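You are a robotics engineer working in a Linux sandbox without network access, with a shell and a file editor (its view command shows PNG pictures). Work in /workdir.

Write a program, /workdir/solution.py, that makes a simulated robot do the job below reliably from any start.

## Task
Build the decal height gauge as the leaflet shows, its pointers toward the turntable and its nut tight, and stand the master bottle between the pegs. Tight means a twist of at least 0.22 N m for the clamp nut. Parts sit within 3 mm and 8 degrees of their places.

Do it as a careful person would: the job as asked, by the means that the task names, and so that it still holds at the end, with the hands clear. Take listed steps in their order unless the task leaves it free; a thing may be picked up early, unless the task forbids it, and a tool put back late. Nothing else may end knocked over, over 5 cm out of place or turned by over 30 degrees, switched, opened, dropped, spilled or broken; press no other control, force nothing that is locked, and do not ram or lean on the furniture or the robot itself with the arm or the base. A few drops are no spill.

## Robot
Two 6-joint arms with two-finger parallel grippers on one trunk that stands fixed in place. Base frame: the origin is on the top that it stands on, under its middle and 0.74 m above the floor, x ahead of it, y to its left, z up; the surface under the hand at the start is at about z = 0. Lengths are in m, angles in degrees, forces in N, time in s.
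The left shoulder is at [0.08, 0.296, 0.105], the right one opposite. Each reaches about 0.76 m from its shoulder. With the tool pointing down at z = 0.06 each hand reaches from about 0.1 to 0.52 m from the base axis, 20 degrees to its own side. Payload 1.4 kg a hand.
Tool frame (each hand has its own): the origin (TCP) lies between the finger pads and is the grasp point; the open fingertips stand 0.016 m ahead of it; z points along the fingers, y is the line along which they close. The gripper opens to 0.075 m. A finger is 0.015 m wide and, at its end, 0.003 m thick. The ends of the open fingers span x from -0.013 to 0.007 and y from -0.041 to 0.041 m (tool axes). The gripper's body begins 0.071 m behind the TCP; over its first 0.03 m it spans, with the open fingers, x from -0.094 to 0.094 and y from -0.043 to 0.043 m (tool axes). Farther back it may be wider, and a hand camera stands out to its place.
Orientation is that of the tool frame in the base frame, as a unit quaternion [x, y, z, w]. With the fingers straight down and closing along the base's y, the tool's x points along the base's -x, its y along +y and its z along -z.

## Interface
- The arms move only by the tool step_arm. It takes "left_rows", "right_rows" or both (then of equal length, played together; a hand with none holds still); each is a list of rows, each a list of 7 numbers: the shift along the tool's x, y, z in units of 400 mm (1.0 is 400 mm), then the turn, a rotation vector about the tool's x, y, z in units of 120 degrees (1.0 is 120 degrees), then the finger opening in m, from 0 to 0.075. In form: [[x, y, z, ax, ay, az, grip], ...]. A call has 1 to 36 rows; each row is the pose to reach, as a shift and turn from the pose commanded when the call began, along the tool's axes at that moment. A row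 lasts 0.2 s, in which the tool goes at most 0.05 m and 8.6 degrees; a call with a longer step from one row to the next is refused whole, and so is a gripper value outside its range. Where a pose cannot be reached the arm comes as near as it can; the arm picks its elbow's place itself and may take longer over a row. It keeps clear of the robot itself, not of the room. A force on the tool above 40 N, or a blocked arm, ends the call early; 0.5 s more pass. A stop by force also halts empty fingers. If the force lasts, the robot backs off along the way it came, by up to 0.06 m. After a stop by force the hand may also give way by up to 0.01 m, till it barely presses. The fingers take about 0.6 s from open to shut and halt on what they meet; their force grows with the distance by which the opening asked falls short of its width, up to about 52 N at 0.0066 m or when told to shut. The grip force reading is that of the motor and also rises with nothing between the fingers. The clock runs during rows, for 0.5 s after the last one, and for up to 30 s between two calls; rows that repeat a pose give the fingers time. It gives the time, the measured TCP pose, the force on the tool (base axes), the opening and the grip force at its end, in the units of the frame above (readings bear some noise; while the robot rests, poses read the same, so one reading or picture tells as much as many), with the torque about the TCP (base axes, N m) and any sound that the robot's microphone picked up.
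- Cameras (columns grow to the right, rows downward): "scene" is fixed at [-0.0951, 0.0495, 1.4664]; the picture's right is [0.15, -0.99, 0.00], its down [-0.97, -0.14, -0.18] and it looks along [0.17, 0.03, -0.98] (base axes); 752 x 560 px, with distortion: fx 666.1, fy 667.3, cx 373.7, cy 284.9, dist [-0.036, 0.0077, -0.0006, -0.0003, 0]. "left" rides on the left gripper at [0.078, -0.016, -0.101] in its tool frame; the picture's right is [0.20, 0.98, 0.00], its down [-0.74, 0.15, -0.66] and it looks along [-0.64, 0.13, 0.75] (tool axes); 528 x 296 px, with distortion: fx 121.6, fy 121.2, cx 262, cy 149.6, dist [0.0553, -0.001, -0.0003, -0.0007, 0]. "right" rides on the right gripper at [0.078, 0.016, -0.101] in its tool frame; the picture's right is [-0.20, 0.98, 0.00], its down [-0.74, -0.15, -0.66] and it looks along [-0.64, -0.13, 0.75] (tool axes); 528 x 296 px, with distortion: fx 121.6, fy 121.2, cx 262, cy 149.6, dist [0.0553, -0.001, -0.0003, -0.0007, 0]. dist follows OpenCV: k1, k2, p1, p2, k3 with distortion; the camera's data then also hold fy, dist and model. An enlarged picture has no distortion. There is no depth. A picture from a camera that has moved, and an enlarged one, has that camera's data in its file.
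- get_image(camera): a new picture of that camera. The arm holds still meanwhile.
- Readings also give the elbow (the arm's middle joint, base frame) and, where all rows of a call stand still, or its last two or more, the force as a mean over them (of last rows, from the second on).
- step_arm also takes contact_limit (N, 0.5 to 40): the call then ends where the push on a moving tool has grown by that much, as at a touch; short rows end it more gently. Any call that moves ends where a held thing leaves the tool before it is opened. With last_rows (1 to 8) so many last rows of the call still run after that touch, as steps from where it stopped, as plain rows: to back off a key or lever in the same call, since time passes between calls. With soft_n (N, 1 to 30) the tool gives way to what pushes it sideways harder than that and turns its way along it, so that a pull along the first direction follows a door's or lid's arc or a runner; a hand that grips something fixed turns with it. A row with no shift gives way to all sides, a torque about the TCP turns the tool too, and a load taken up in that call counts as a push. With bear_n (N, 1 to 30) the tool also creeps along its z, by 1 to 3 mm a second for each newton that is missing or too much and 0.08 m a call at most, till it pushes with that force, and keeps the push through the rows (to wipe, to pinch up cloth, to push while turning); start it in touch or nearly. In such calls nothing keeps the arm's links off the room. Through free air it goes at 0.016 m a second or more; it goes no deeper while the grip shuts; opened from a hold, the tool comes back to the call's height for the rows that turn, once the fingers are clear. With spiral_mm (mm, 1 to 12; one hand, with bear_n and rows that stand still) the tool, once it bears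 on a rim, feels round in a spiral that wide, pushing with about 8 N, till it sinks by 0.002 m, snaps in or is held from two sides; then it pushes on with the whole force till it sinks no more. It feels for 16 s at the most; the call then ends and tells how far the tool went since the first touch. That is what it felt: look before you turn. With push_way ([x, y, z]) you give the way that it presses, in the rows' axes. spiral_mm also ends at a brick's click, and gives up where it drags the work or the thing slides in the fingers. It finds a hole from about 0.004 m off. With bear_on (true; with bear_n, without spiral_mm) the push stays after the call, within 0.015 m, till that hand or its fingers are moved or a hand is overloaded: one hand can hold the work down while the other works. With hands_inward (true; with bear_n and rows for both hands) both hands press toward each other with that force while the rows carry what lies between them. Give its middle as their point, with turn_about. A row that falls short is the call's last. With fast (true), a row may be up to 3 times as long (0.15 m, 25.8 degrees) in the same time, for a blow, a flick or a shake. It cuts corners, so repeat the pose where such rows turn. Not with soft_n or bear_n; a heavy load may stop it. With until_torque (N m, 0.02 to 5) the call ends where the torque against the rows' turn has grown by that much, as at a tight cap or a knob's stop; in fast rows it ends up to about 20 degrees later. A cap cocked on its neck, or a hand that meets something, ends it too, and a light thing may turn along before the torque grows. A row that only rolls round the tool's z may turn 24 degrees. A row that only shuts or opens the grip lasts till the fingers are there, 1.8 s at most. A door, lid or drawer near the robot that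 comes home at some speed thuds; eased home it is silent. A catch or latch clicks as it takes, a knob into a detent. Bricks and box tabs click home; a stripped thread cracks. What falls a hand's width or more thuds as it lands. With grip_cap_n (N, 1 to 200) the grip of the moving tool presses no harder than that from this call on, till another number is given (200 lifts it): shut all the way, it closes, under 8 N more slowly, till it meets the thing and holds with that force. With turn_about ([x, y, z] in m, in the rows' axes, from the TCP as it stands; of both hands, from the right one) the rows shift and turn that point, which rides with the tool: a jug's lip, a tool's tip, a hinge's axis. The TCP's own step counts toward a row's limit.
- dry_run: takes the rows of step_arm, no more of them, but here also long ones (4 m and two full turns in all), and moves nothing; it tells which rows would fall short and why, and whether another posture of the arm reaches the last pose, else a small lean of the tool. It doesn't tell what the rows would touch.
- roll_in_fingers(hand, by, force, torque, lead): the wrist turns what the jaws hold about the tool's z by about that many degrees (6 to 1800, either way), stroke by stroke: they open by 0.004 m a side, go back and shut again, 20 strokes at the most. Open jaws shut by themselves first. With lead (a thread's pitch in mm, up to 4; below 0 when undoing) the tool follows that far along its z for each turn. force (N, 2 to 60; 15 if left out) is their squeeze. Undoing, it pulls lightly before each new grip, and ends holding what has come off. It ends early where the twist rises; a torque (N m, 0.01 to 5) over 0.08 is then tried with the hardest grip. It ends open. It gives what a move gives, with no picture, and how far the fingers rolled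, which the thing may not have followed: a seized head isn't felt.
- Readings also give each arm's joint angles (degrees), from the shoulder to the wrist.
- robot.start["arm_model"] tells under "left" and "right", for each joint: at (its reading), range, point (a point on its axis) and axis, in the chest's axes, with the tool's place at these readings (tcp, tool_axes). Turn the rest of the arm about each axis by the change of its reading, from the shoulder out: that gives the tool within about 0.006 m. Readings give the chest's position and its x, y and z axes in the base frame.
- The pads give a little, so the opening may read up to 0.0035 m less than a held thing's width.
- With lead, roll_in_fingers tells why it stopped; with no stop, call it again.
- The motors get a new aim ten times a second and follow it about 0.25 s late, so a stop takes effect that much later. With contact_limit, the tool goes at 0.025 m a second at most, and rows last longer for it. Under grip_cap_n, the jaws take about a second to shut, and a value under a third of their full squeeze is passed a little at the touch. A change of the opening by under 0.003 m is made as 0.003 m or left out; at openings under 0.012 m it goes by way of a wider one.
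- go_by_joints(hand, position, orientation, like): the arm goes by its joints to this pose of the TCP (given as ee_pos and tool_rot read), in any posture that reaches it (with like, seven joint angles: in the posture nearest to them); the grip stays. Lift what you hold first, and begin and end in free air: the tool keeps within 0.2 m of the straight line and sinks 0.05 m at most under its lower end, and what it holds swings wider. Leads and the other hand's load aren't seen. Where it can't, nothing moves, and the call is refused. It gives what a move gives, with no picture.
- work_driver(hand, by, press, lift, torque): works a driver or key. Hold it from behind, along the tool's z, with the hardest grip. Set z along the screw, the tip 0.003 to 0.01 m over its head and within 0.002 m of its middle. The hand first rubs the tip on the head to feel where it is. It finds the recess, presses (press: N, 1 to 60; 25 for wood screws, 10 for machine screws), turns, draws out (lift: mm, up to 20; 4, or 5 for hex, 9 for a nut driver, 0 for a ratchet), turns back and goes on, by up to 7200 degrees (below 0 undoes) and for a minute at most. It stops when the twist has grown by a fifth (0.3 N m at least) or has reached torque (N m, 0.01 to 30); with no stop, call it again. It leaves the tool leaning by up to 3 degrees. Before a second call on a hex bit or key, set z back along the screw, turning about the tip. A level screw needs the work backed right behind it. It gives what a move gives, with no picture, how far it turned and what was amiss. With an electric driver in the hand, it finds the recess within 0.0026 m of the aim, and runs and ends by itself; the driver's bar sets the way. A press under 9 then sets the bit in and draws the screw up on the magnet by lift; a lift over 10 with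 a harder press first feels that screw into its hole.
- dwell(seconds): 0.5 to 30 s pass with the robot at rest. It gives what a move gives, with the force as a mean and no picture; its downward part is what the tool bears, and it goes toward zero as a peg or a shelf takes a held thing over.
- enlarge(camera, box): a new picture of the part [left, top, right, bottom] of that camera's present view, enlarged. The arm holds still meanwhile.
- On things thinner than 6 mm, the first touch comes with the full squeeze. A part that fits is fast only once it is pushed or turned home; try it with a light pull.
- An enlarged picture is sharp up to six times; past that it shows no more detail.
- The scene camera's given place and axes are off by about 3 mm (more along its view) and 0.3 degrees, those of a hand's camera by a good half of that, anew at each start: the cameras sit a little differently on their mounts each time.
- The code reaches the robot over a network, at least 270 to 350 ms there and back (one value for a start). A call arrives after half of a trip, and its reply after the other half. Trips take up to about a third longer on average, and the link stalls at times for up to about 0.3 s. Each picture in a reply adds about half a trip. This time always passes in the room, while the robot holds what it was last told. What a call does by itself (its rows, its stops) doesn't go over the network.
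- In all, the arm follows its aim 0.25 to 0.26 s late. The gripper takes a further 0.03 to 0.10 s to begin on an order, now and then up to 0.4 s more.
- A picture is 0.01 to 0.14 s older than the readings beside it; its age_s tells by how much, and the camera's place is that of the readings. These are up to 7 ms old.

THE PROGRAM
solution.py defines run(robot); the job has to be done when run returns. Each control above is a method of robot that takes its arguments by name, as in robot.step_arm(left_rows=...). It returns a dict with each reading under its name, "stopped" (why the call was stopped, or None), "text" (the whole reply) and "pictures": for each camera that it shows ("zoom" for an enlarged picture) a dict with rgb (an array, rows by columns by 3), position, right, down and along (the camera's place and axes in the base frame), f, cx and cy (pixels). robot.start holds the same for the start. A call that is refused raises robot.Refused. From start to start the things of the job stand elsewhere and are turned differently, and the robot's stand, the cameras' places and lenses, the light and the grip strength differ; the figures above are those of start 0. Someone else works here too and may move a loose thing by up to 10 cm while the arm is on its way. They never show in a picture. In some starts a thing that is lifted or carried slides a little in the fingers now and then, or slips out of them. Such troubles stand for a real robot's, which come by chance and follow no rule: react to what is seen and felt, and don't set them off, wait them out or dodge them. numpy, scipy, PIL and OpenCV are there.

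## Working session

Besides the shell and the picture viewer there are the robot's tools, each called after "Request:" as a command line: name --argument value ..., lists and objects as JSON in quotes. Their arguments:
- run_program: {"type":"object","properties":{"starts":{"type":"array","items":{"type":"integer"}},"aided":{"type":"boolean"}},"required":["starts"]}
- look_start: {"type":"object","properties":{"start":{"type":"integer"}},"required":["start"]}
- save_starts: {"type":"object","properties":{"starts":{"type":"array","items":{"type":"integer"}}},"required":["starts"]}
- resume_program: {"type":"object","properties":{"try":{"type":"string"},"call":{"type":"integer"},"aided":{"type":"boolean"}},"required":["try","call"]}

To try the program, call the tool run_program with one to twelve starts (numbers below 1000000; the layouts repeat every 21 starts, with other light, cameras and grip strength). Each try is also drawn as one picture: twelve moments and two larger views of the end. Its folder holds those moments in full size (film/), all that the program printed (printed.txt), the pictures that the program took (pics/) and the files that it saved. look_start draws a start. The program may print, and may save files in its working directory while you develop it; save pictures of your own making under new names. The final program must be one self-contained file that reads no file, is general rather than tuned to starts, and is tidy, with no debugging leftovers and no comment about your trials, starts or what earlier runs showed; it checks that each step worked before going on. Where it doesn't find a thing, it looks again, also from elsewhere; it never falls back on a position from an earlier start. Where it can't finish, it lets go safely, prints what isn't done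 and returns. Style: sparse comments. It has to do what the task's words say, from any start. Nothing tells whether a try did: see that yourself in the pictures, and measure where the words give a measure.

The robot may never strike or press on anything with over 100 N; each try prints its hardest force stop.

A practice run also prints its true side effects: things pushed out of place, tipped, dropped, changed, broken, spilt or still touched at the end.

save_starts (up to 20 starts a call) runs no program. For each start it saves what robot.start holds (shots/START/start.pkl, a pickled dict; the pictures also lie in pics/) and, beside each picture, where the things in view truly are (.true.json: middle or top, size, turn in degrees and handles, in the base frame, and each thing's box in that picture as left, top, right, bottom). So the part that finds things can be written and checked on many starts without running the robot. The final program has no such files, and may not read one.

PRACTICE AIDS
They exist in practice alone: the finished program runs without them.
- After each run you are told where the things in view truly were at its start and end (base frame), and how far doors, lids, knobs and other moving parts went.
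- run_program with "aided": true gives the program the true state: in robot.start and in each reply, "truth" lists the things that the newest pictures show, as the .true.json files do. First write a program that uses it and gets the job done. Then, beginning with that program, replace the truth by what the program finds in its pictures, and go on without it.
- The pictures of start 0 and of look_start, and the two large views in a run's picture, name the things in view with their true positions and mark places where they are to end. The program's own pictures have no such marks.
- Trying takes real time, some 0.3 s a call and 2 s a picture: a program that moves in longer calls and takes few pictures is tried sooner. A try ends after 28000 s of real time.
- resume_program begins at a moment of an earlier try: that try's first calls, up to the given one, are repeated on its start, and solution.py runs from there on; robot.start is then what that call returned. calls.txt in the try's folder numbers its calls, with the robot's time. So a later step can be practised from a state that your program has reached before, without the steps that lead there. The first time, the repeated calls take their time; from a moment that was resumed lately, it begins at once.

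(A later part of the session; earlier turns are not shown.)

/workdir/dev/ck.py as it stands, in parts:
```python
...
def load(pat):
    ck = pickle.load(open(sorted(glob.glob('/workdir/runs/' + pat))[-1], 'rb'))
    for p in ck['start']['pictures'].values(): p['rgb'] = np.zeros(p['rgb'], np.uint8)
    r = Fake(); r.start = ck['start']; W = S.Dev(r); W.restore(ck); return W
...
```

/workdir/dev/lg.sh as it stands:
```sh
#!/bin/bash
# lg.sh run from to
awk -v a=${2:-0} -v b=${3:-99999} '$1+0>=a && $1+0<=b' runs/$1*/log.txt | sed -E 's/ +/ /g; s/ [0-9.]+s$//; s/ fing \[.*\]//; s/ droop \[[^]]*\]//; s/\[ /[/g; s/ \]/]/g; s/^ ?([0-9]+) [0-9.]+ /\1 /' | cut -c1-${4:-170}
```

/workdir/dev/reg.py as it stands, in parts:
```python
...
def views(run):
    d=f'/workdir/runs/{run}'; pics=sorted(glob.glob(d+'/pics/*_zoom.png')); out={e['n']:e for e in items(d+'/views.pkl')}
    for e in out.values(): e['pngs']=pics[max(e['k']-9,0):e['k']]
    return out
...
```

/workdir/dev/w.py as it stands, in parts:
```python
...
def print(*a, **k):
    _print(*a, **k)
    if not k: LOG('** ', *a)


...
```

```bash
cd /workdir; cat src/j_build.py src/k_nut.py
```

```text
from i_job import *
# ---
STUD_TOP, SQUARE_TOP = 0.206, 0.179  # Above the column's foot.
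THREAD = 0.007  # Where the nut meets the thread, above its home.
HOVER = 0.004


class Builder(Explorer):
    """Takes the parts to their seats."""

    def __init__(self, robot):
        super().__init__(robot)
        plate, cross, column, spindle = self.plate, self.things['cross'], self.things['column'], shift(SPINDLE * MM)
        self.seats = {'bush': Station(spindle @ shift(z=0.012), plate, 0.022),
                      'bearing': Station(spindle @ shift(z=0.012), plate, 0.022),
                      'cross': Station(spindle @ shift(z=0.023) @ spin(45 * DEG), plate, 0.011),
                      'column': Station(shift(SOCKET * MM, 0, 0.013), plate, 0.019),
                      'bottle': Station(shift(z=0.014), cross, 0.016)}
        for name, turn in zip(PEGS, QUARTERS):
            self.seats[name] = Station(turn @ shift(PEG_CIRCLE * MM, 0, 0.003), cross, 0.011)
        z = 0.024
        for name in STACK + ['washer']:
            self.seats[name] = Station(shift(z=z), column, STUD_TOP - z, True)
            z += KINDS[name].height
        self.home, self.tight = Station(shift(z=z), column), False
        self.seats['nut'] = Station(shift(z=z + THREAD), column, STUD_TOP - z - THREAD, True)

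    @staticmethod
    def tool_for(arm, T):
        """The pose of the tool that brings what it holds to T."""
        return T @ inv(arm.load.pose) @ arm.pose

    def jostle(self, station):
        """The cross turns and rocks at a touch, and the column has play in its socket."""
        cross, seat = self.things['cross'], self.seats['cross'].local
        if station.parent is cross:
            level = shift(*(cross.local - seat)[:2, 3]) @ seat @ spin(yaw_of(inv(seat) @ cross.local))
            cross.attach(self.plate, level, spread((0.25, 0.25, 0.15), (0.2, 0.2, 3)))
        if station.threaded:
            station.parent.loosen(spread(0, (0.3, 0.3, 0.7)))

    def still_there(self, arm, thing, spot):
        """Looks from a hand that has come over a part whether its plan for that spot still holds."""
        was = thing.pose
        seen = [self.look(arm, [thing], spot, radius)[0] for radius in (0.1, 0.02 + min(thing.kind.shape.radius, 0.04))]
        if not any(seen):
            thing.refuted.append(thing.middle)
            thing.misses = 1
        return not self.catch_up() and any(seen) and norm(apply(thing.pose @ inv(was), spot) - spot) < 0.012

    @staticmethod
    def take_hold(arm, thing, stance):
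        """Closed jaws centre a part and square it up; they leave how far in it sits and its pitch as they were."""
        felt = inv(arm.fingers.pose) @ thing.pose @ stance.tool
        off, pitch = (apply(felt, PAD) - PAD) * [1, 0, 1], rotvec(felt[:3, :3])[1]
        doubt = 1 + 6 * norm(rotvec(stance.slant[:3, :3]))
        thing.attach(arm.fingers, shift(*PAD + off) @ spin(pitch, 1) @ shift(*-PAD) @ inv(stance.tool),
                     spread((0.8 * doubt, 0.2, 0.8 * doubt), (0.4, doubt, 0.4)), PAD)
        thing.play, arm.load, arm.payload = spread((4, 0.3, 4), (1, 6, 1)), thing, thing.kind.weight

    def pick(self, thing, move):
        """Takes a part up; False if it turns out to be elsewhere."""
        arm, stance = move.arm, move.pick

        def grasp(height=0.0):
            return shift(z=height) @ thing.pose @ stance.tool @ stance.slant @ inv(arm.fingers.local)

        self.travel(arm, arm.solve(grasp(stance.rise)), stance.opening)
        if not self.still_there(arm, thing, apply(grasp(), PAD)):
            return False
        ahead, arm.exit, arm.span = grasp()[:3, 2] * [1, 1, 0], grasp(stance.rise), move.grip.width
        back = shift(*ahead / (norm(ahead) + 1e-9) * max(move.grip.ahead, -0.004))
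        if max(norm((T - back @ arm.exit)[:2, 3]) for T in (arm.pose, arm.aimed_pose)) > 2.5 * MM:
            arm.glide(back @ arm.exit)
        if not arm.glide(back @ grasp(HOVER)) or norm((arm.pose - arm.aimed_pose)[:3, 3]) > 0.012:
            raise Trouble(f'the hand met something over the {thing.name}')
        self.look(arm, [thing], apply(grasp(), PAD), 0.012 + min(thing.kind.shape.radius, 0.04))
        for attempt, allowed in enumerate((1.4, 1.8, 2.5, 4.5)):
            done = arm.glide(grasp(), 0.012, free=attempt > 0)
            miss = inv(grasp() @ shift(*PAD)) @ arm.pose @ shift(*PAD)
            if done and norm(miss[:3, 3]) < allowed * MM and norm(rotvec(miss[:3, :3])) < 2 * DEG:
                break
        else:
            raise Trouble(f'the hand met something beside the {thing.name}')
        before = arm.pose
        arm.set_grip(0.0)
        if not arm.holds:
            arm.set_grip(stance.opening)
            thing.loosen(thing.play)
            raise Trouble(f'the fingers did not close on the {thing.name}')
        self.take_hold(arm, thing, stance)
        if not arm.glide(shift(z=stance.rise) @ before, 0.04) or not arm.holds:
            raise Trouble(f'the {thing.name} did not come up')
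        arm.exit = None
        return True

    def draw_near(self, thing, pull):
        """Pulls a part that no hand can grip where it is."""
        arm = pull.arm

        def tool(height, way=0.0):
            return shift(*thing.pose[:3, 3] + way + height * EZ) @ pull.tool @ inv(arm.fingers.local)

        self.travel(arm, arm.solve(tool(0.025)), 0.0)
        if not self.still_there(arm, thing, thing.middle):
            return
        arm.exit = tool(0.025)
        for attempt in range(2):
            arm.glide(tool(0.009))
            self.look(arm, [thing], thing.middle, 0.04)
        arm.glide(tool(-MM), 0.012, free=False)
        arm.glide(tool(-MM, pull.way), 0.025, free=False)
        gone = (arm.pose - tool(0.0))[:3, 3] * [1, 1, 0]
        arm.exit = tool(0.025, gone)
        self.settle(thing, shift(*gone) @ thing.pose, 30)
        self.leave(arm)
        self.look_for(thing, thing.middle)

    def line_up(self, arm, station, turn):
        """Brings the held part right over the mouth of its station."""
        thing, height = arm.load, station.depth + HOVER
        focus = [thing] + [station.parent] * (station.parent not in (None, self.plate))
        for attempt in range(6):
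            foot = station.at(height)[:3, 3]
            size = min(thing.kind.shape.radius, 0.045) + 0.014 + 0.15 * (thing.kind.height > 0.1)
            middle = foot + [0, 0, 0.3 * thing.kind.height * (thing.kind.height > 0.1)]
            self.look(arm, focus, middle, 0.11 if attempt == 0 else size)
            if thing.kind.height > 0.1 and station.parent:
                self.look(arm, focus, foot, 0.04 + thing.kind.shape.high[0])
            miss = inv(station.at(height) @ turn) @ thing.pose
            off, askew = norm(miss[:3, 3] * [1, 1, 0.3]), norm(rotvec(miss[:3, :3]))
            if attempt and off < (1.3 + 2 * (station.parent is None)) * MM and askew < 1.5 * DEG:
                return
            if not arm.glide(self.tool_for(arm, station.at(height) @ turn), 0.035) or not arm.holds:
                raise Trouble(f'the {thing.name} could not be lined up')

    def sink(self, arm, station, turn, height):
        """Lowers the held part to a height over its seat, working it about if it catches; tells whether it got there."""
        thing = arm.load
        for radius in (0, 2 * MM, 3.5 * MM):
            if radius:
                lightly = station.at(max(height, station.height_of(thing.pose) - 3 * MM)) @ turn
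                circle = [twist([radius * math.cos(a), radius * math.sin(a), 0, 0, 0, 20 * radius * math.sin(2 * a)])
                          for a in np.arange(24) * math.pi / 10]
                arm.slide(arm.solve(self.tool_for(arm, lightly @ np.array(circle))), calm=0)
            done = arm.glide(self.tool_for(arm, station.at(height) @ turn), 0.03, free=False)
            self.jostle(station)
            if not arm.holds:
                raise Trouble(f'the {thing.name} left the fingers')
            if not done or station.height_of(thing.pose) < max(height + 2.5 * MM, (4 if station.parent else 10) * MM):
                return done
        return False

    def insert(self, move, turn):
        arm, station = move.arm, move.station
        end = move.place.short or -MM
        mouths = [station.depth, station.depth - STUD_TOP + SQUARE_TOP][:1 + station.threaded]
        for attempt in range(3):
            self.line_up(arm, station, turn)
            if all(self.sink(arm, station, turn, height) for height in [h - 0.006 for h in mouths if h - 0.008 > end] + [end]):
                return
            arm.glide(shift(z=station.depth + HOVER - station.height_of(arm.load.pose)) @ arm.pose, 0.03, free=False)
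        raise Trouble(f'the {arm.load.name} does not go home')

    def cross_error(self, arm):
        cross = self.things['cross']
        seen = self.look(arm, [cross], cross.middle, 0.065)[0]
        return yaw_of(inv(self.seats['cross'].at(0)) @ cross.pose) if seen else 0.0

    def square_cross(self, arm):
        """Turns the cross back to its bearing by the peg that a hand still holds in it."""
        cross = self.things['cross']
        for attempt in range(2):
            error, seat = self.cross_error(arm), self.seats['cross'].at(0)
            if abs(error) < 2.2 * DEG:
                return
            arm.glide(seat @ spin(-error) @ inv(seat) @ arm.aimed_pose, 0.01, free=False)
            cross.attach(self.plate, cross.local @ spin(-error), spread((0.3, 0.3, 0.15), (0.2, 0.2, 2)))

    def release(self, move, turn):
        arm, station, thing = move.arm, move.station, move.arm.load
        T = thing.pose
        arm.set_grip(move.place.opening)
        arm.load, arm.payload = None, 0.0
        if station.parent:
            self.put_on(thing, station, station.local)
        else:
            self.settle(thing, shift(*(T - station.local @ turn)[:2, 3]) @ station.local @ turn, 2)

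    @staticmethod
    def put_on(thing, station, local):
        turnable = bool(thing.kind.folds)
        thing.attach(station.parent, local, spread((0.5, 0.5, 2), (0.7, 0.7, 1.2 * turnable)))
        thing.known, thing.misses, thing.play = True, 0, spread((1, 1, 6), (3, 3, 5 * turnable))

    def leave(self, arm):
        """Takes a hand straight back to where it left the free air."""
        if arm.exit is not None:
            way_out, arm.exit = arm.exit, None
            arm.glide(way_out, free=False) if arm.load else arm.follow([arm.line(way_out, 12)], pace=0.4)

    def check_seat(self, arm, thing, seen=()):
        """Looks whether a part that was let go at its seat sits there; else, how far it got."""
        station, turnable = self.seats[thing.name], bool(thing.kind.folds)
        size = min(thing.kind.shape.radius, 0.05) + 0.02
        self.jostle(station)
        if not any([*seen, *self.look(arm, [thing], station.at(0.01)[:3, 3], size)]):
            self.look_along(arm, thing, station)
        height = station.height_of(thing.pose)
        if height > 3 * MM or norm((inv(station.at(0)) @ thing.pose)[:2, 2]) > 6 * DEG:
            raise Trouble(f'the {thing.name} is not on its seat')
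        thing.attach(station.parent, shift(z=-height * (thing.name != 'nut')) @ thing.local,
                     spread((0.3, 0.3, 0.15), (0.2, 0.2, 0.8 * turnable)))
        thing.placed, thing.play = True, spread(0.3, (0.5, 0.5, 4 * turnable))

    def look_along(self, arm, thing, station):
        """Searches the whole way onto a station for a part that may have stuck there."""
        rest = shift(z=-station.height_of(thing.pose)) @ thing.pose
        view = self.glance(arm.camera, station.at(station.depth / 2)[:3, 3], 0.03 + station.depth / 2 + thing.kind.height)
        thing.known = False
        self.track_all(view)
        screens = self.screens(view, thing)
        best = max((self.judge(view, thing, shift(z=z) @ rest, screens, True) for z in np.arange(0, station.depth + 0.004, 0.004)),
                   key=lambda sighting: sighting.score)
        if best.score < 0.4:
            self.settle(thing, rest, 30)
            thing.misses = 1
            raise Trouble(f'the {thing.name} is not at its seat')
        self.put_on(thing, station, inv(station.parent.pose) @ best.pose @ twist(best.fit.motion))

    def place(self, move):
        arm, station, thing = move.arm, move.station, move.arm.load
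        turn = move.place.tool @ inv(move.pick.tool)
        aside = self.plate.pose[:3, 0] * 0.02 * (station is self.seats['bottle'])
        self.travel(arm, arm.solve(self.tool_for(arm, shift(*aside) @ station.at(move.place.rise) @ turn)))
        try:
            self.insert(move, turn)
            if thing.name in PEGS and station.parent:
                self.square_cross(arm)
        finally:
            arm.exit = shift(z=move.place.rise - station.height_of(thing.pose)) @ arm.pose
        self.release(move, turn)
        seen = self.look(arm, [thing], station.at(0.01)[:3, 3], min(thing.kind.shape.radius, 0.05) + 0.02)
        self.leave(arm)
        if station.parent:
            self.check_seat(arm, thing, seen)
        if thing.placed and thing.name == PEGS[-1] and abs(self.cross_error(arm)) > 4.5 * DEG:
            thing.placed = False
            raise Trouble('the cross has turned')

    def put_down(self, arm):
        """Puts what a hand holds on a free place of the bench."""
        thing, room, moves = arm.load, Room(self, arm), []
        key, held = (grip(arm.span / MM, 0), 0), Stance(0.0, inv(thing.local))
        for rest in thing.kind.rests:
            stations = free_stations(self, room, thing, rest)
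            for station, places in zip(stations, stances(room, thing.kind, stations, {key: held.tool})):
                move = best_move(arm, {key: held}, places, station)
                moves.append(move._replace(cost=move.cost + 5 * (not stands(rest))))
        if cheapest(moves).cost == math.inf:
            raise Trouble(f'no place to put the {thing.name} down')
        self.place(cheapest(moves))

    def regain(self, arm):
        """After a mishap: gets the hand free and finds out what became of the part that it held."""
        thing = arm.load
        if thing is None or arm.holds:
            return self.leave(arm)
        station, T = self.seats[thing.name], thing.pose
        arm.load, arm.payload = None, 0.0
        arm.set_grip(arm.span + 2 * SPARE)
        self.settle(thing, T, 30)
        thing.misses = 1
        self.leave(arm)
        if (station.parent.placed or station.parent is self.plate) and norm((T - station.at(0))[:2, 3]) < 0.008:
            self.put_on(thing, station, station.local)
            self.check_seat(arm, thing)

    def find_again(self, thing):
        """Makes sure that a part, and all that stands tall and loose, is where it is believed to be."""
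        self.catch_up()
        for other in self.known():
            if other is thing or other.name in ('bottle', 'column') and not other.placed:
                self.track_all(self.glance(self.scene, other.middle, 0.2))
        self.catch_up()
        self.survey([other for other in self.missing() if other is thing or other.kind.height > 0.03])
        thing.refuted = thing.refuted if thing.known else []
        self.survey([thing])
        if not thing.known:
            raise Defeat(f'the {thing.name} is nowhere to be seen')

    def source_of(self, thing):
        T, seat = thing.pose, self.seats[thing.name]
        if thing.parent:
            return Station(T, None, max(seat.depth - seat.height_of(T), 0.0), seat.threaded)
        depths = [fixture.kind.height - T[2, 3] for fixture in map(self.things.get, ('rack', 'holder'))
                  if fixture.known and clearance(T[:3, 3] + MM * EZ, fixture.pose, fixture.kind.solids) < 0]
        return Station(T, None, max(depths, default=0.0))

    def next_step(self, thing):
        """The part to handle next for the sake of this one, and how: itself, or one that is in its way."""
        source, seat = self.source_of(thing), self.seats[thing.name]
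        step = Planner(self, thing, source).plan(seat)
        near = [other for other in self.known() if other.name in ORDER and other.parent is None and other is not thing
                and min(norm((other.middle - T[:3, 3])[:2]) for T in (thing.pose, seat.at(0))) < 0.08 + 1.2 * other.kind.height]
        near.sort(key=lambda other: -other.kind.height)
        for count, other in enumerate(near if step.cost > 12 else (), 1):
            if Planner(self, thing, source, near[:count]).plan(seat).cost < step.cost - 5:
                aside = Planner(self, other, self.source_of(other)).move_aside()
                if aside.cost < 10:
                    return other, aside
        if step.cost == math.inf:
            raise Trouble(f'no hand can take the {thing.name} to its seat')
        return thing, step

    def advance(self, thing):
        self.find_again(thing)
        part, step = self.next_step(thing)
        arm, pulls = step.arm, isinstance(step, Pull)
        postures = [step.angles] if pulls else np.linspace(step.pick.angles, step.place.angles, 4)
        self.park(arm.other, postures)
        arm.shunned.append(postures[0])
        if pulls:
            return self.draw_near(part, step)
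        if self.pick(part, step):
            arm.shunned[-1] = postures[-1]
            self.place(step)
        arm.shunned.pop()

    def fit_part(self, thing):
        mishap = False
        for arm in self.arms:
            arm.shunned = []
        for attempt in range(16):
            try:
                for arm in self.arms if mishap else ():
                    self.regain(arm)
                    if arm.load:
                        self.put_down(arm)
                mishap = False
                if not thing.placed:
                    self.advance(thing)
            except Trouble as trouble:
                print(trouble)
                mishap = True
            if thing.placed:
                return
        raise Defeat(f'the {thing.name} could not be fitted')
from j_build import *
# ---
TWIST = 0.42  # N m beyond the joints' friction; well over what counts as tight.
NUT_GAP = 0.052


class Fitter(Builder):
    """Screws the nut down. The wrist cannot stand upright that high, so the whole hand swings about the stud."""

    def widest_swing(self, nut):
        """The arm, its grasp and the turns about the stud, clockwise, of the longest free stroke."""
        yaws, swings = np.arange(360, -360, -6) * DEG, []
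        for arm in self.arms:
            room = Room(self, arm, alone=True)
            for (hold, tilt), tool in grasps(nut.kind, np.eye(4)).items():
                angles = arm.solve(self.home.at(0.01) @ spin(yaws) @ tool)
                free = (arm.leeway(angles) > 5 * DEG) & (np.abs(angles[:, 4]) < 60 * DEG) & (0 < tilt < 55 * DEG)
                if free.any():
                    free[free] = room.gaps(angles[free], NUT_GAP, None, True) > 0.003
                steps = np.flatnonzero(free)
                stroke = max(np.split(steps, np.flatnonzero(np.diff(steps) > 1) + 1), key=len)
                if len(stroke) > 7:
                    swings.append((len(stroke) - 15 * norm(nut.middle - arm.origin[:3, 3]) - 3 * tilt, arm, tool, yaws[stroke]))
        if not swings:
            raise Trouble('no hand can turn the nut')
        return max(swings, key=lambda swing: swing[0])[1:]

    @staticmethod
    def twist_on(arm):
        """The clockwise torque about the stud that the motors read."""
        force, torque = (np.array(arm.reply[arm.hand + key]) for key in ('_force', '_ft_torque'))
        return torque[2] - np.cross(arm.pose[:3, :3] @ PAD, force)[2]

    def tighten(self):
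        nut, heights, idle = self.things['nut'], [], []
        arm, tool, yaws = self.widest_swing(nut)

        def poses(yaw, above=0.0):
            return self.home.at(self.home.height_of(nut.pose) + above) @ spin(yaw) @ tool @ inv(arm.fingers.local)

        def turned():
            return middle + wrap(yaw_of(inv(self.home.at(0) @ spin(middle)) @ arm.fingers.pose @ inv(tool)))

        def swing(to, grip, press=0.0, **options):
            shares = np.linspace(0, 1, int(abs(to - turned()) / (6.2 * DEG)) + 2)
            return arm.sweep(arm.solve(poses(turned() + (to - turned()) * shares, -press * shares)), grip, **options)

        def measure():
            nut.loosen(spread((0.1, 0.1, 0.7), (0.3, 0.3, 0)))
            if self.look(arm, [nut], nut.middle - [0, 0, 0.005], 0.03)[0]:
                heights.append(self.home.height_of(nut.pose))

        def inch_on():
            """Turns on in small steps; True once the twist is reached."""
            friction = np.clip(np.median(idle), 0.08, 0.25) if idle else 0.15
            for yaw in np.arange(turned() - 4 * DEG, yaws[-1], -4 * DEG):
                arm.play(arm.aims_for(arm.solve(poses(np.full(2, yaw)))))
                if self.twist_on(arm) > friction + TWIST:
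                    return True
            return False

        middle, arm.span = yaws.mean(), nut.kind.grips[0].width
        self.park(arm.other, arm.solve(poses(yaws[::3], 0.02)))
        self.travel(arm, arm.solve(poses(middle, 0.025)), NUT_GAP)
        self.look(arm, [nut], nut.middle, 0.05)
        arm.exit = poses(middle, 0.025)
        arm.glide(poses(middle))
        for stroke in range(20 + int(4 * math.pi * THREAD / 0.00125 / np.ptp(yaws))):
            swing(yaws[0], NUT_GAP)
            measure()
            stalled = len(heights) > 3 and heights[-4] - heights[-1] < 0.3 * MM
            free = swing(yaws[-1], 0.0, 0.005 if stalled else 0.002, until_torque=0.25)
            if not arm.holds:
                raise Trouble('the fingers missed the nut')
            if free:
                idle.append(self.twist_on(arm))
            elif inch_on():
                if self.home.height_of(nut.pose) < 1.5 * MM:
                    break
                swing(yaws[0], 0.0)
        else:
            raise Trouble('the nut does not come tight')
        twist = self.twist_on(arm)
        # Tightening drags the column and its pointers to the end of their play; this brings them back.
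        swing(turned() + 4.5 * DEG, 0.0)
        arm.set_grip(NUT_GAP)
        swing(middle, NUT_GAP)
        self.leave(arm)
        self.tight = True
        print(f'nut tightened; the motors read {twist:.2f} N m')

    def clamp(self):
        for attempt in range(3):
            try:
                return self.tighten()
            except Trouble as trouble:
                print(trouble)
                for arm in self.arms:
                    if arm.exit is not None:
                        arm.set_grip(NUT_GAP)
                        self.leave(arm)
        raise Defeat('the nut could not be tightened')

    def build(self):
        if not self.plate.known:
            self.get_ready()
            self.calibrate()
            self.survey([self.things[name] for name in ORDER + ['leaflet']])
        for name in ORDER:
            if name == 'bottle' and not self.tight:
                self.clamp()
            if not self.things[name].placed:
                self.fit_part(self.things[name])

    def stand_back(self):
        for arm in self.arms:
            try:
                self.leave(arm)
                if arm.load:
                    self.put_down(arm)
            except Trouble as trouble:
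                print(trouble)
            if not arm.load and self.plate.known:
                self.park(arm)


def run(robot):
    fitter = Fitter(robot)
    try:
        fitter.build()
    except (Trouble, Defeat, robot.Refused) as trouble:
        print(trouble)
    fitter.stand_back()
    undone = [name for name in ORDER if not fitter.things[name].placed] + ['tightening the nut'] * (not fitter.tight)
    print('not done: ' + ', '.join(undone) if undone else 'done')
```

```bash
cd /workdir; dev/lg.sh 033_start1043 0 70 | grep -E 'found' ; dev/lg.sh 033_start1043 156 222 220
```

```text
9 found plate [292.2 235.6 -0.] up 1.0
9 found leaflet [518.8 122.4 0.] up 1.0
9 found bottle [438.7 257.1 0.] up 1.0
9 found rack [378.8 541.4 -0.] up 1.0
9 found holder [419.5 86.3 -0.] up 1.0
9 found yellow pointer [318.8 -13.6 -0.] up 1.0
9 found green pointer [393.8 -125.4 -0.] up 1.0
9 found orange pointer [274.2 72.3 0.] up 1.0
9 found purple pointer [237.1 -8.8 0.] up 1.0
9 found yellow spacer [88.1 110.2 -0.] up 1.0
9 found orange spacer [206.3 -141.2 -0.] up 1.0
9 found nut [467.5 -0.6 -0.] up 1.0
9 found bearing [500.8 634.7 -0.] up 1.0
9 found washer [402.3 152.6 -0.] up 1.0
9 found peg 1 [437. 372.1 0.] up 1.0
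9 found peg 2 [248.7 82.1 -0.] up 1.0
9 found column [210.1 130.2 -0.] up 1.0
54 found bush [417.4 116. 0.] up 1.0
54 found peg 3 [392.5 147. -0.] up 1.0
54 found peg 4 [392.7 147.1 -0.] up 1.0
65 found green spacer [242.2 412.6 -0.] up 1.0
65 found purple spacer [129.9 222. -0.] up 1.0
65 found cross [198.9 625.8 -0.] up 1.0
156 see left z2.6 plate 0.85/0.3; cross 0.65/0.9 e=[-1.1 5.2 -0.6]y0.4t0
156 == peg 1
157 see scene z2.8 plate 0.77/0.5
158 see scene z2.7 plate 0.75/0.7
159 see scene z2.7 plate 0.83/0.5
159 planned in
159 pick peg 1 left grip 0 tilt 0 slant 0 cost 0.1 short 0 
160 travel left [10.7 34.7 -15.5 69.8 -0.2 -4.7]
161 see left z1.9 peg 1 0.81/1.0 e=[-0.7 4.9 -0.2]t0
162 see left z5.5 peg 1 0.74/1.0 e=[-0.7 4.9 -0.1]t0
163 glide err [0.1 -0.8 -0.7] 0.1 pay 0.0 F [-2.1, -0.4, 0.1]
164 see left z6.0 peg 1 0.76/1.0 e=[-0.8 4.9 -0.1]t0
165 glide err [1.2 0.2 0.2] 0.4 pay 0.0 F [-0.7, -1.2, 0.1]
166 held gap 12.5 off [1.2 0. 0.4] [-0. 0.4 -0.]
167 glide err [0.9 0.2 0.3] 0.2 pay 0.2 F [0.5, -1.0, -0.5]
168 travel left [0.6 -5.5 28.5 66.1 -0.8 -0.4]
169 see left z1.8 plate 0.72/0.9; cross 0.76/0.9 e=[-1.2 5. -0.3]y0.4t0; peg 1 0.69/0.8 e=[-0.8 4.8 -0.1]t0
170 glide err [0.3 0.3 -0.3] 0.3 pay 0.2 F [0.5, 0.3, 0.0]
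171 see left z6.0 plate 0.72/0.1; cross 0.48/0.5 e=[-1.1 5. -0.3]y0.4t0; peg 1 0.63/0.8 e=[-1.5 5.1 -0.1]t1
172 sink to 5.0: from [0.2 0.1 15.1] [0. -0. 0.3] got [-0.6 -0. 5.8] [0.2 0.1 -0.1] True F [-1.1, -0.5, 0.0]
173 sink to -1.0: from [-0.6 -0. 5.8] [0.2 0.1 -0.1] got [-0.5 -0.1 0.2] [-0.1 0.1 -0.1] True F [0.7, 0.1, 0.1]
174 see left z3.0 plate 0.87/0.3; cross 0.63/0.8 e=[-0.2 4.2 -0.4]y-0.1t0
176 see left z4.9 plate 0.77/0.1; peg 1 0.89/0.9 e=[-1.2 4.9 0.4]t0
178 see left z5.6 plate 0.72/0.1; peg 1 0.88/0.9 e=[-1.3 4.9 0.7]t0
178 == peg 2
179 see scene z2.9 plate 0.80/0.6
180 see scene z2.7 plate 0.80/0.6
181 see scene z2.7 plate 0.83/0.5
181 planned in
181 pick peg 2 left grip 0 tilt 0 slant 0 cost 0.1 short 0 
182 travel left [-47.4 15.4 12.4 61.6 -1.6 -17.]
183 see left z1.9 plate 0.59/0.4; peg 2 0.08/1.0 e=[-15.9 -219.8 -26.]t0; column 0.40/0.8
184 see left z5.4 plate 0.48/0.1; peg 2 0.05/1.0 e=[-16.3 -219.4 -26.]t0
185 see scene z4.0 plate 0.83/0.4
186 see left z1.3 plate 0.61/0.5
187 see scene z2.7 plate 0.77/0.8
188 see scene z2.7 plate 0.82/0.6
189 travel left [-10.7 -2.1 -7.2 75.5 -8.3 -65.8]
190 travel right [8.7 -10.3 23.6 46.8 -14.5 48.]
199 see scene z2.6 plate 0.78/0.5
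199 found peg 2 [376.8 518.2 41.] up -1.0
208 see left z2.7 plate 0.86/1.0; peg 2 0.38/1.0
217 see right z2.7
217 planned in
217 ** no hand can take the peg 2 to its seat
218 see scene z2.6 plate 0.76/0.4
219 see scene z2.7 plate 0.82/0.5
220 see scene z2.7 plate 0.88/0.4
220 planned in
220 ** no hand can take the peg 2 to its seat
221 see scene z2.6 plate 0.77/0.4
222 see scene z2.7 plate 0.82/0.5
```

```bash
cd /workdir; cat src/d_model.py | sed -n 1,207p | head -120; grep -n "rests" src/*.py | head -20
```

```text
from c_vision import *
# ---
# What is believed about the robot and the things. One Kalman filter holds small corrections to all of it.
# Each locate() gives a pose in the base frame and the matrix that turns the corrections into its motion.

class Belief:
    SIZE = 260

    def __init__(self):
        self.x, self.P, self.used = np.zeros(self.SIZE), np.zeros((self.SIZE, self.SIZE)), 0

    def add(self, sigma):
        part = slice(self.used, self.used + len(sigma))
        self.used = part.stop
        self.fade(part, sigma, 0)
        return part

    def fade(self, part, sigma, keep):
        self.x[part] *= keep
        self.P[part] *= keep
        self.P[:, part] *= keep
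        self.P[part, part] += (1 - keep ** 2) * np.diag(np.square(sigma))

    def loosen(self, part, sigma):
        self.P[part, part] += np.diag(np.square(sigma))

    def update(self, A, C, found):
        """Takes in a fit of the motion A x, whose covariance before it, with noise, was C."""
        PA = self.P @ A.T
        gain = PA @ np.linalg.inv(np.eye(6) + found.information @ C)
        self.x += gain @ found.pull
        self.P -= gain @ found.information @ PA.T
        self.P = (self.P + self.P.T) / 2


class Frame:
    """A pose within a parent frame, with a correction about a pivot along the parent's axes."""

    def __init__(self, belief, parent, T, sigma):
        self.belief, self.part = belief, belief.add(sigma)
        self.attach(parent, T, sigma)

    def attach(self, parent, T, sigma, pivot=None):
        self.parent, self.pivot = parent, pose(p=T[:3, 3] if pivot is None else pivot)
        self.rest = inv(self.pivot) @ T
        self.belief.fade(self.part, sigma, 0)

    @property
    def local(self):
        return self.pivot @ twist(self.belief.x[self.part]) @ self.rest

    @property
    def pose(self):
        return self.parent.pose @ self.local if self.parent else self.local

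    def locate(self):
        T, S = self.parent.locate() if self.parent else (np.eye(4), np.zeros((6, Belief.SIZE)))
        S[:, self.part] = screw(T @ self.pivot @ pose(p=self.belief.x[self.part][:3]))
        return T @ self.local, S


class Thing(Frame):
    def __init__(self, belief, name, kind):
        super().__init__(belief, None, np.eye(4), np.zeros(6))
        self.name, self.kind = name, KINDS[kind]
        self.known = self.placed = False
        self.misses, self.play, self.vague = 0, np.zeros(6), 4 * MM * (name == 'leaflet')
        self.refuted = []

    def loosen(self, sigma):
        self.belief.loosen(self.part, sigma)

    @property
    def middle(self):
        return apply(self.pose, self.kind.shape.middle)


class Camera(Frame):
    def __init__(self, belief, name, parent, picture, tool, sigma):
        U, _, V = np.linalg.svd(np.array([picture['right'], picture['down'], picture['along']], float).T)
        super().__init__(belief, parent, inv(tool) @ pose(U @ V, picture['position']), sigma)
        self.name, self.size = name, np.array(picture['rgb'].shape[1::-1])
        self.focal = np.array([picture['f'], picture.get('fy', picture['f'])])
        self.centre, self.lens = np.array([picture['cx'], picture['cy']]), picture.get('dist', (0, 0))
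        self.bench = None

    def box(self, point, zoom):
        """The part of the picture, enlarged by zoom, that has the point as near its middle as may be."""
        X = apply(inv(self.pose), point)
        x = X[:2] / max(X[2], 0.3 * norm(X))
        uv = x * (1 + self.lens[0] * (x @ x) + self.lens[1] * (x @ x) ** 2) * self.focal + self.centre
        half = self.size / zoom / 2
        uv = np.clip(uv, half, self.size - half)
        return [*(uv - half), *(uv + half)]


def row_of_balls(link, a, b, radius, count):
    return [(link, *p, radius) for p in np.linspace(a, b, count)]


def arm_balls(side):
    """Balls that fill the arm, but for its fingers: link, centre and radius."""
    lens = (87, -19 * side, -112)
    balls = [(0, 0, 0, -75, 46), (0, 20, 0, -12, 56), (2, 0, 0, 0, 58), (2, 25, 0, 55, 56), (3, 0, 0, 0, 46),
             (3, 38, 0, 40, 40), (3, 74, 0, 62, 45), (5, -85, 0, -95, 22), (5, *lens, 16.5)]
    balls += row_of_balls(1, (0, 0, 45), (0, 0, 225), 44, 6) + row_of_balls(2, (70, 0, 60), (210, 0, 60), 42, 5)
    balls += row_of_balls(4, (-12, 0, 0), (66, 0, 0), 33, 4) + row_of_balls(5, (-8, 0, -123), lens, 8, 9)[:-1]
    for y in (-34, -17, 0, 17, 34):
        balls += row_of_balls(5, (-86, y, -71), (-1, y, -71), 14, 6)
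    return np.array(balls)


def finger_points():
    corners = FINGER_RINGS[:, [0, 1, 2, 3, 0]]
    points = []
    for z in (14.8, 11, 7, 2, -4, -11, -19, -28, -38, -49, -60):
        ring_ = np.array([[np.interp(z, FINGER[:, 0], corners[:, i, k]) for k in range(3)] for i in range(5)])
        for a, b in zip(ring_, ring_[1:]):
            points += list(np.linspace(a, b, int(norm(b - a) / (6 + (16 - z) / 5)) + 1, endpoint=False))
    return (np.array(points) + [0.6, 0, 1]) * MM
src/b_shapes.py:87:    """A sort of thing: its look, a spot that shows well, rough solids, symmetry (0 folds: round), rests and grips."""
src/b_shapes.py:89:    def __init__(self, shape, colour, spot, solids, folds=0, two_sided=False, rests=(), grips=(), floor=0, weight=0.2):
src/b_shapes.py:94:        self.rests = [np.eye(4)] + [shift(z=z * MM) @ spin(tip * DEG, axis) @ shift(z=-at * MM)
src/b_shapes.py:95:                                    for axis, tip, at, z in rests]
src/b_shapes.py:143:                       rests=[(1, 87.1, 100, 38.6)], grips=[grip(33, 190)], floor=179, weight=3.9),
src/b_shapes.py:148:        'peg': Kind(peg, 'white', (0, 0, 20, 9), [drum(4, 0, 11), drum(7, 11, 27)], rests=[(1, 90, 13.5, 7), (1, 180, 0, 27)],
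src/b_shapes.py:151:                                         drum(4, 181, 206)], 4, rests=[(1, 93.3, 103, 10.3)], weight=1.1,
src/b_shapes.py:154:        'nut': Kind(nut, 'black', (0, 0, 16, 20), [drum(10, 0, 6), drum(18, 6, 20)], rests=[(1, 180, 0, 20), (1, 90, 13, 17.6)],
src/e_sight.py:150:        """The height at which a thing rests that stands or lies there; the rack has holes for the pegs."""
src/e_sight.py:221:    def search(self, view, thing, rests, near=(0.2, 0), reach=0.85):
src/e_sight.py:223:        guesses = [guess for rest in rests for guess in self.guesses(view, thing, rest, screens, near, reach)]
src/e_sight.py:236:        best = self.search(view, thing, thing.kind.rests[:1], near, reach)
src/e_sight.py:237:        if lying and best.score < 0.6 and thing.kind.rests[1:]:
src/e_sight.py:238:            other = self.search(view, thing, thing.kind.rests[1:], near, reach)
src/g_room.py:141:    """Where a part rests, on what, how far it must rise to come free, and whether it is threaded on the column."""
src/h_plan.py:32:    """Poses of the tool in the frame of a part that rests as at T, but for the part's symmetry; by grip and tilt."""
src/h_plan.py:149:        for rest in kind.rests[:1 if stands(self.source.at(0)) else 2]:
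src/j_build.py:255:        for rest in thing.kind.rests:
```

```bash
cd /workdir; sed -n 60,179p src/b_shapes.py; python - <<'E'
import pickle
f=open('runs/033_start1043/views.pkl','rb'); v=pickle.load(f)
for t in v['truth']: print(t['name'], t.get('centre'), t.get('tilt'), t.get('foot_top_z'))
E
```

```text
        self.bend = np.arccos(np.clip((self.n0 * self.n1).sum(1), -1, 1))
        self.low, self.high = V.min((0, 1)), V.max((0, 1))
        self.middle = (self.low + self.high) / 2
        self.radius = norm(V - self.middle).max()
        area = np.cross(V[:, 1] - V[:, 0], V[:, 2] - V[:, 0])
        dice = np.random.default_rng(0)
        k = np.searchsorted(np.cumsum(norm(area)), (np.arange(240) + 0.5) / 240 * norm(area).sum())
        self.skin = (V[k] * dice.dirichlet([2, 2, 2], len(k))[..., None]).sum(1)
        self.skin_normals = area[k] / norm(area[k])[:, None]


def box(x0, x1, y0, y1, z0, z1):
    return (x0 + x1) / 2, (y0 + y1) / 2, (z0 + z1) / 2, (x1 - x0) / 2, (y1 - y0) / 2, (z1 - z0) / 2, 0


def drum(r, z0, z1, x=0):
    return x, 0, (z0 + z1) / 2, r, r, (z1 - z0) / 2, 1


Grip = namedtuple('Grip', 'ahead z heading width awkward')


def grip(width, z, heading=0, ahead=0, awkward=False):
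    return Grip(ahead * MM, z * MM, heading * DEG, width * MM, awkward)


class Kind:
    """A sort of thing: its look, a spot that shows well, rough solids, symmetry (0 folds: round), rests and grips."""

    def __init__(self, shape, colour, spot, solids, folds=0, two_sided=False, rests=(), grips=(), floor=0, weight=0.2):
        self.shape, self.colour, self.folds, self.two_sided = shape, colour, folds, two_sided
        self.spot, self.spot_size = np.array(spot[:3]) * MM, spot[3] * MM
        self.solids = np.array(solids, float) * ([MM] * 6 + [1])
        self.height = shape.high[2]
        self.rests = [np.eye(4)] + [shift(z=z * MM) @ spin(tip * DEG, axis) @ shift(z=-at * MM)
                                    for axis, tip, at, z in rests]
        self.grips, self.floor, self.weight = grips, floor * MM, weight


def ring(colour, outer, inner, height, cut_out=0.5, cut_in=1.0, marks=()):
    return Kind(Shape(tube(outer, inner, 0, height, cut_out, cut_in), marks=marks), colour, (0, 0, 0.6 * height, 1.2 * outer),
                [drum(outer, 0, height)], 0, True, [(1, 90, height / 2, outer)],
                [grip(2 * outer, min(height - 6, 0.65 * height))])


SPINDLE, SOCKET, PEG_CIRCLE = 40, -68, 43
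SPACERS = {'yellow': 16, 'green': 28, 'orange': 46, 'purple': 20}
QUARTERS = spin(np.arange(4) * math.pi / 2)


def make_kinds():
    slab = loft([[(x * (110 - cut), y * (70 - cut), z) for x, y in ((-1, -1), (1, -1), (1, 1), (-1, 1))]
                 for cut, z in ((0, 0.6), (0, 11.2), (0.8, 12))])
    screw_head = lathe([(0, 0), (4.6, 0), (4.6, 0.3), (0, 0.31)], 16)
    plate = Shape(slab, moved(lathe([(0, 0), (6, 0), (6, 32.4), (4.4, 34), (0, 34)], 24), shift(SPINDLE)),
                  moved(tube(18, 8.3, -2, 32, 0, 1.2, 4), shift(SOCKET)),
                  marks=[moved(screw_head, shift(x, y, 12.6)) for x in (-98, 98) for y in (-58, 58)])
    hole = moved(lathe([(5.8, 14), (4.9, 14.01), (4.3, 13.4), (4.3, 12)], 16), shift(PEG_CIRCLE))
    spoke = [(20.2, -11, 0), (55, -11, 0), (55, 0, 0), (55, 11, 0), (20.2, 11, 0), (18.6, 13.5, 0), (16.3, 16.3, 0), (13.5, 18.6, 0)]
    star = apply(QUARTERS, spoke).reshape(-1, 3)
    bore = star / norm(star)[:, None]
    rings = (11.4 * bore, star, star + 14 * EZ, 11.4 * bore + 14 * EZ, 10.4 * bore + 13 * EZ, 10.4 * bore + EZ, 11.4 * bore)
    cross = Shape(loft(rings)[:-2], marks=[moved(hole, T) for T in QUARTERS])
    peg = Shape(lathe([(0, 0), (3, 0), (4, 1), (4, 11), (7, 11), (7, 22.6), (4.5, 27), (0, 27)], 24))
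    column = Shape(lathe([(0, 0), (6.8, 0), (8, 1.2), (8, 20)], 4), lathe([(0, 19), (15, 19), (15, 24), (0, 24)]),
                   lathe([(6, 23), (6, 177), (4, 181), (0, 181)], 4),
                   lathe([(4, 180), (4, 204.8), (2.8, 206), (0, 206)], 24))
    pointer = Shape(tube(15, 6.35, 0, 12, 0, 1.5, 4), prism([(14, -8.2), (54, -3), (64, 0), (54, 3), (14, 8.2)], 3, 9))
    nut = Shape(lathe([(4.9, 0), (9.3, 0), (9.3, 6.2), (17.7, 6.2), (17.7, 20), (4.9, 20), (4.9, 0)]))
    bottle = Shape(lathe([(0, 0), (31.5, 0), (33.3, 3), (35.6, 40), (39.7, 120), (40.6, 148), (39.3, 160), (35.3, 168),
                          (31, 171.7), (26, 174.3), (16.6, 178.3), (16.6, 207.5), (0, 207.5)], 40))
    lean = spin(-60.7 * DEG, 0)
    leaflet = Shape(moved(block(-210, 210, -308, 0, -2, 0), lean), marks=[moved(block(-191, -83, -85, -13, 0, 0.1), lean)])
    leaflet.skin = apply(lean, [(x, y, 0) for x in (-186, -175, -165, -92) for y in range(-78, -15, 6)]) * MM
    leaflet.skin_normals = np.tile(lean[:3, 2], (len(leaflet.skin), 1))
    kinds = {
        'plate': Kind(plate, 'blue', (0, 0, 12, 80), [box(-110, 110, -70, 70, 0, 12), drum(6, 0, 34, SPINDLE),
                                      box(SOCKET - 18, SOCKET + 18, -18, 18, 0, 32)], 1),
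        'leaflet': Kind(leaflet, 'blue', (-137, -24, 43, 55), [box(-210, 210, -200, -z * 151 / 269, z, z + 15) for z in range(0, 270, 15)], 1),
        'rack': Kind(Shape(block(-95, 95, -20, 20, 0, 14)), 'wood', (0, 0, 14, 50), [box(-95, 95, -20, 20, 0, 14)], 2),
        'holder': Kind(Shape(block(-40, 40, -25, 25, 0, 5), tube(20, 8.4, -2, 26, 0, 1.5, 4)), 'wood',
                       (0, 0, 12, 32), [box(-40, 40, -25, 25, 0, 6), box(-20, 20, -20, 20, 0, 26)], 2),
        'bottle': Kind(bottle, 'red', (0, 0, 130, 55), [drum(36, 0, 45), drum(40.6, 45, 168), drum(33, 168, 176), drum(16.6, 176, 208)],
                       rests=[(1, 87.1, 100, 38.6)], grips=[grip(33, 190)], floor=179, weight=3.9),
        'bush': ring('bronze', 10, 6.4, 22, 0.8, 0.8),
        'bearing': ring('steel', 22, 10.4, 11, marks=[lathe([(21, 3.85), (22, 3.85), (22, 7.15), (21, 7.15)])]),
        'cross': Kind(cross, 'black', (0, 0, 12, 40), [drum(23, 0, 14), box(-55, 55, -11, 11, 0, 14), box(-11, 11, -55, 55, 0, 14)], 4,
                      grips=[grip(52, 7, 45), grip(22, 7, 0, -42, True)]),
        'peg': Kind(peg, 'white', (0, 0, 20, 9), [drum(4, 0, 11), drum(7, 11, 27)], rests=[(1, 90, 13.5, 7), (1, 180, 0, 27)],
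                    grips=[grip(14, 18)], floor=11),
        'column': Kind(column, 'steel', (0, 0, 24, 16), [box(-8, 8, -8, 8, 0, 19), drum(15, 19, 24), box(-6, 6, -6, 6, 24, 181),
                                         drum(4, 181, 206)], 4, rests=[(1, 93.3, 103, 10.3)], weight=1.1,
                       grips=[grip(12, z) for z in (163, 140, 110)] + [grip(8, 197, a, 0, True) for a in (0, 30, 60)]),
        'washer': ring('steel', 15, 4.6, 9),
        'nut': Kind(nut, 'black', (0, 0, 16, 20), [drum(10, 0, 6), drum(18, 6, 20)], rests=[(1, 180, 0, 20), (1, 90, 13, 17.6)],
                    grips=[grip(36, 14)], floor=2)}
    for colour, height in SPACERS.items():
        kinds[colour + ' spacer'] = ring(colour, 13, 9.05, height)
        kinds[colour + ' pointer'] = Kind(pointer, colour, (10, 0, 9, 22), [box(-15, 15, -15, 15, 0, 12), box(15, 40, -8, 8, 3, 9),
                                                            box(40, 64, -5, 5, 3, 9)], 1, True, [(0, 90, 6, 15)],
                                          [grip(30, 6, a) for a in (0, 180)] + [grip(30, 6, a, -16, True) for a in (90, -90)])
    return kinds


KINDS = make_kinds()

# Cuts through a finger, in the tool's frame: z, from x, to x, inner y, outer y.
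FINGER = np.array([(-61, -76, 5.9, 4.5, 25), (-42.6, -58, 5.9, 3.3, 20.3), (-12.5, -30, 5.9, 1.2, 7.55),
                   (0.4, -17.4, 5.9, 0.15, 5.3), (14.8, -4.8, 5.9, 0.25, 2.75)])
FINGER_RINGS = np.array([[(x0, y0, z), (x1, y0, z), (x1, y1, z), (x0, y1, z)] for z, x0, x1, y0, y1 in FINGER])
FINGERS = {side: Shape(loft(FINGER_RINGS[:, ::side] * [1, side, 1])) for side in (1, -1)}
PALM = Shape(block(-95, 8, -43, 43, -85, -59))


def clearance(points, T, solids):
    """How far each point lies from the nearest of the solids that stand at T; below zero within them."""
    d = np.abs(apply(inv(T), points)[..., None, :] - solids[:, :3])
    d[..., :2] = np.where(solids[:, 6:] > 0, norm(d[..., :2])[..., None] * [1, 0], d[..., :2])
    d -= solids[:, 3:6]
    return (norm(np.maximum(d, 0)) + np.minimum(d.max(-1), 0)).min(-1)
bronze bush [0.227, 0.466, 0.011] 0 [0.0, 0.022]
thrust bearing [0.502, 0.628, 0.006] 0 [0.0, 0.011]
turntable cross [0.201, 0.621, 0.007] 0 [0.0, 0.014]
centring peg [0.38, 0.603, 0.017] 0 [0.003, 0.03]
centring peg [0.38, 0.558, 0.017] 0 [0.003, 0.03]
centring peg [0.38, 0.513, 0.017] 0 [0.003, 0.03]
centring peg [0.438, 0.366, 0.014] 0 [0.0, 0.027]
square column [0.211, 0.124, 0.103] 0 [0.0, 0.206]
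yellow spacer [0.089, 0.104, 0.008] 0 [0.0, 0.016]
yellow pointer [0.342, -0.012, 0.006] 0 [0.0, 0.012]
green spacer [0.243, 0.407, 0.014] 0 [0.0, 0.028]
green pointer [0.416, -0.144, 0.006] 0 [0.0, 0.012]
orange spacer [0.207, -0.147, 0.023] 0 [0.0, 0.046]
orange pointer [0.299, 0.069, 0.006] 0 [0.0, 0.012]
purple spacer [0.13, 0.217, 0.01] 0 [0.0, 0.02]
purple pointer [0.213, -0.012, 0.006] 0 [0.0, 0.012]
```

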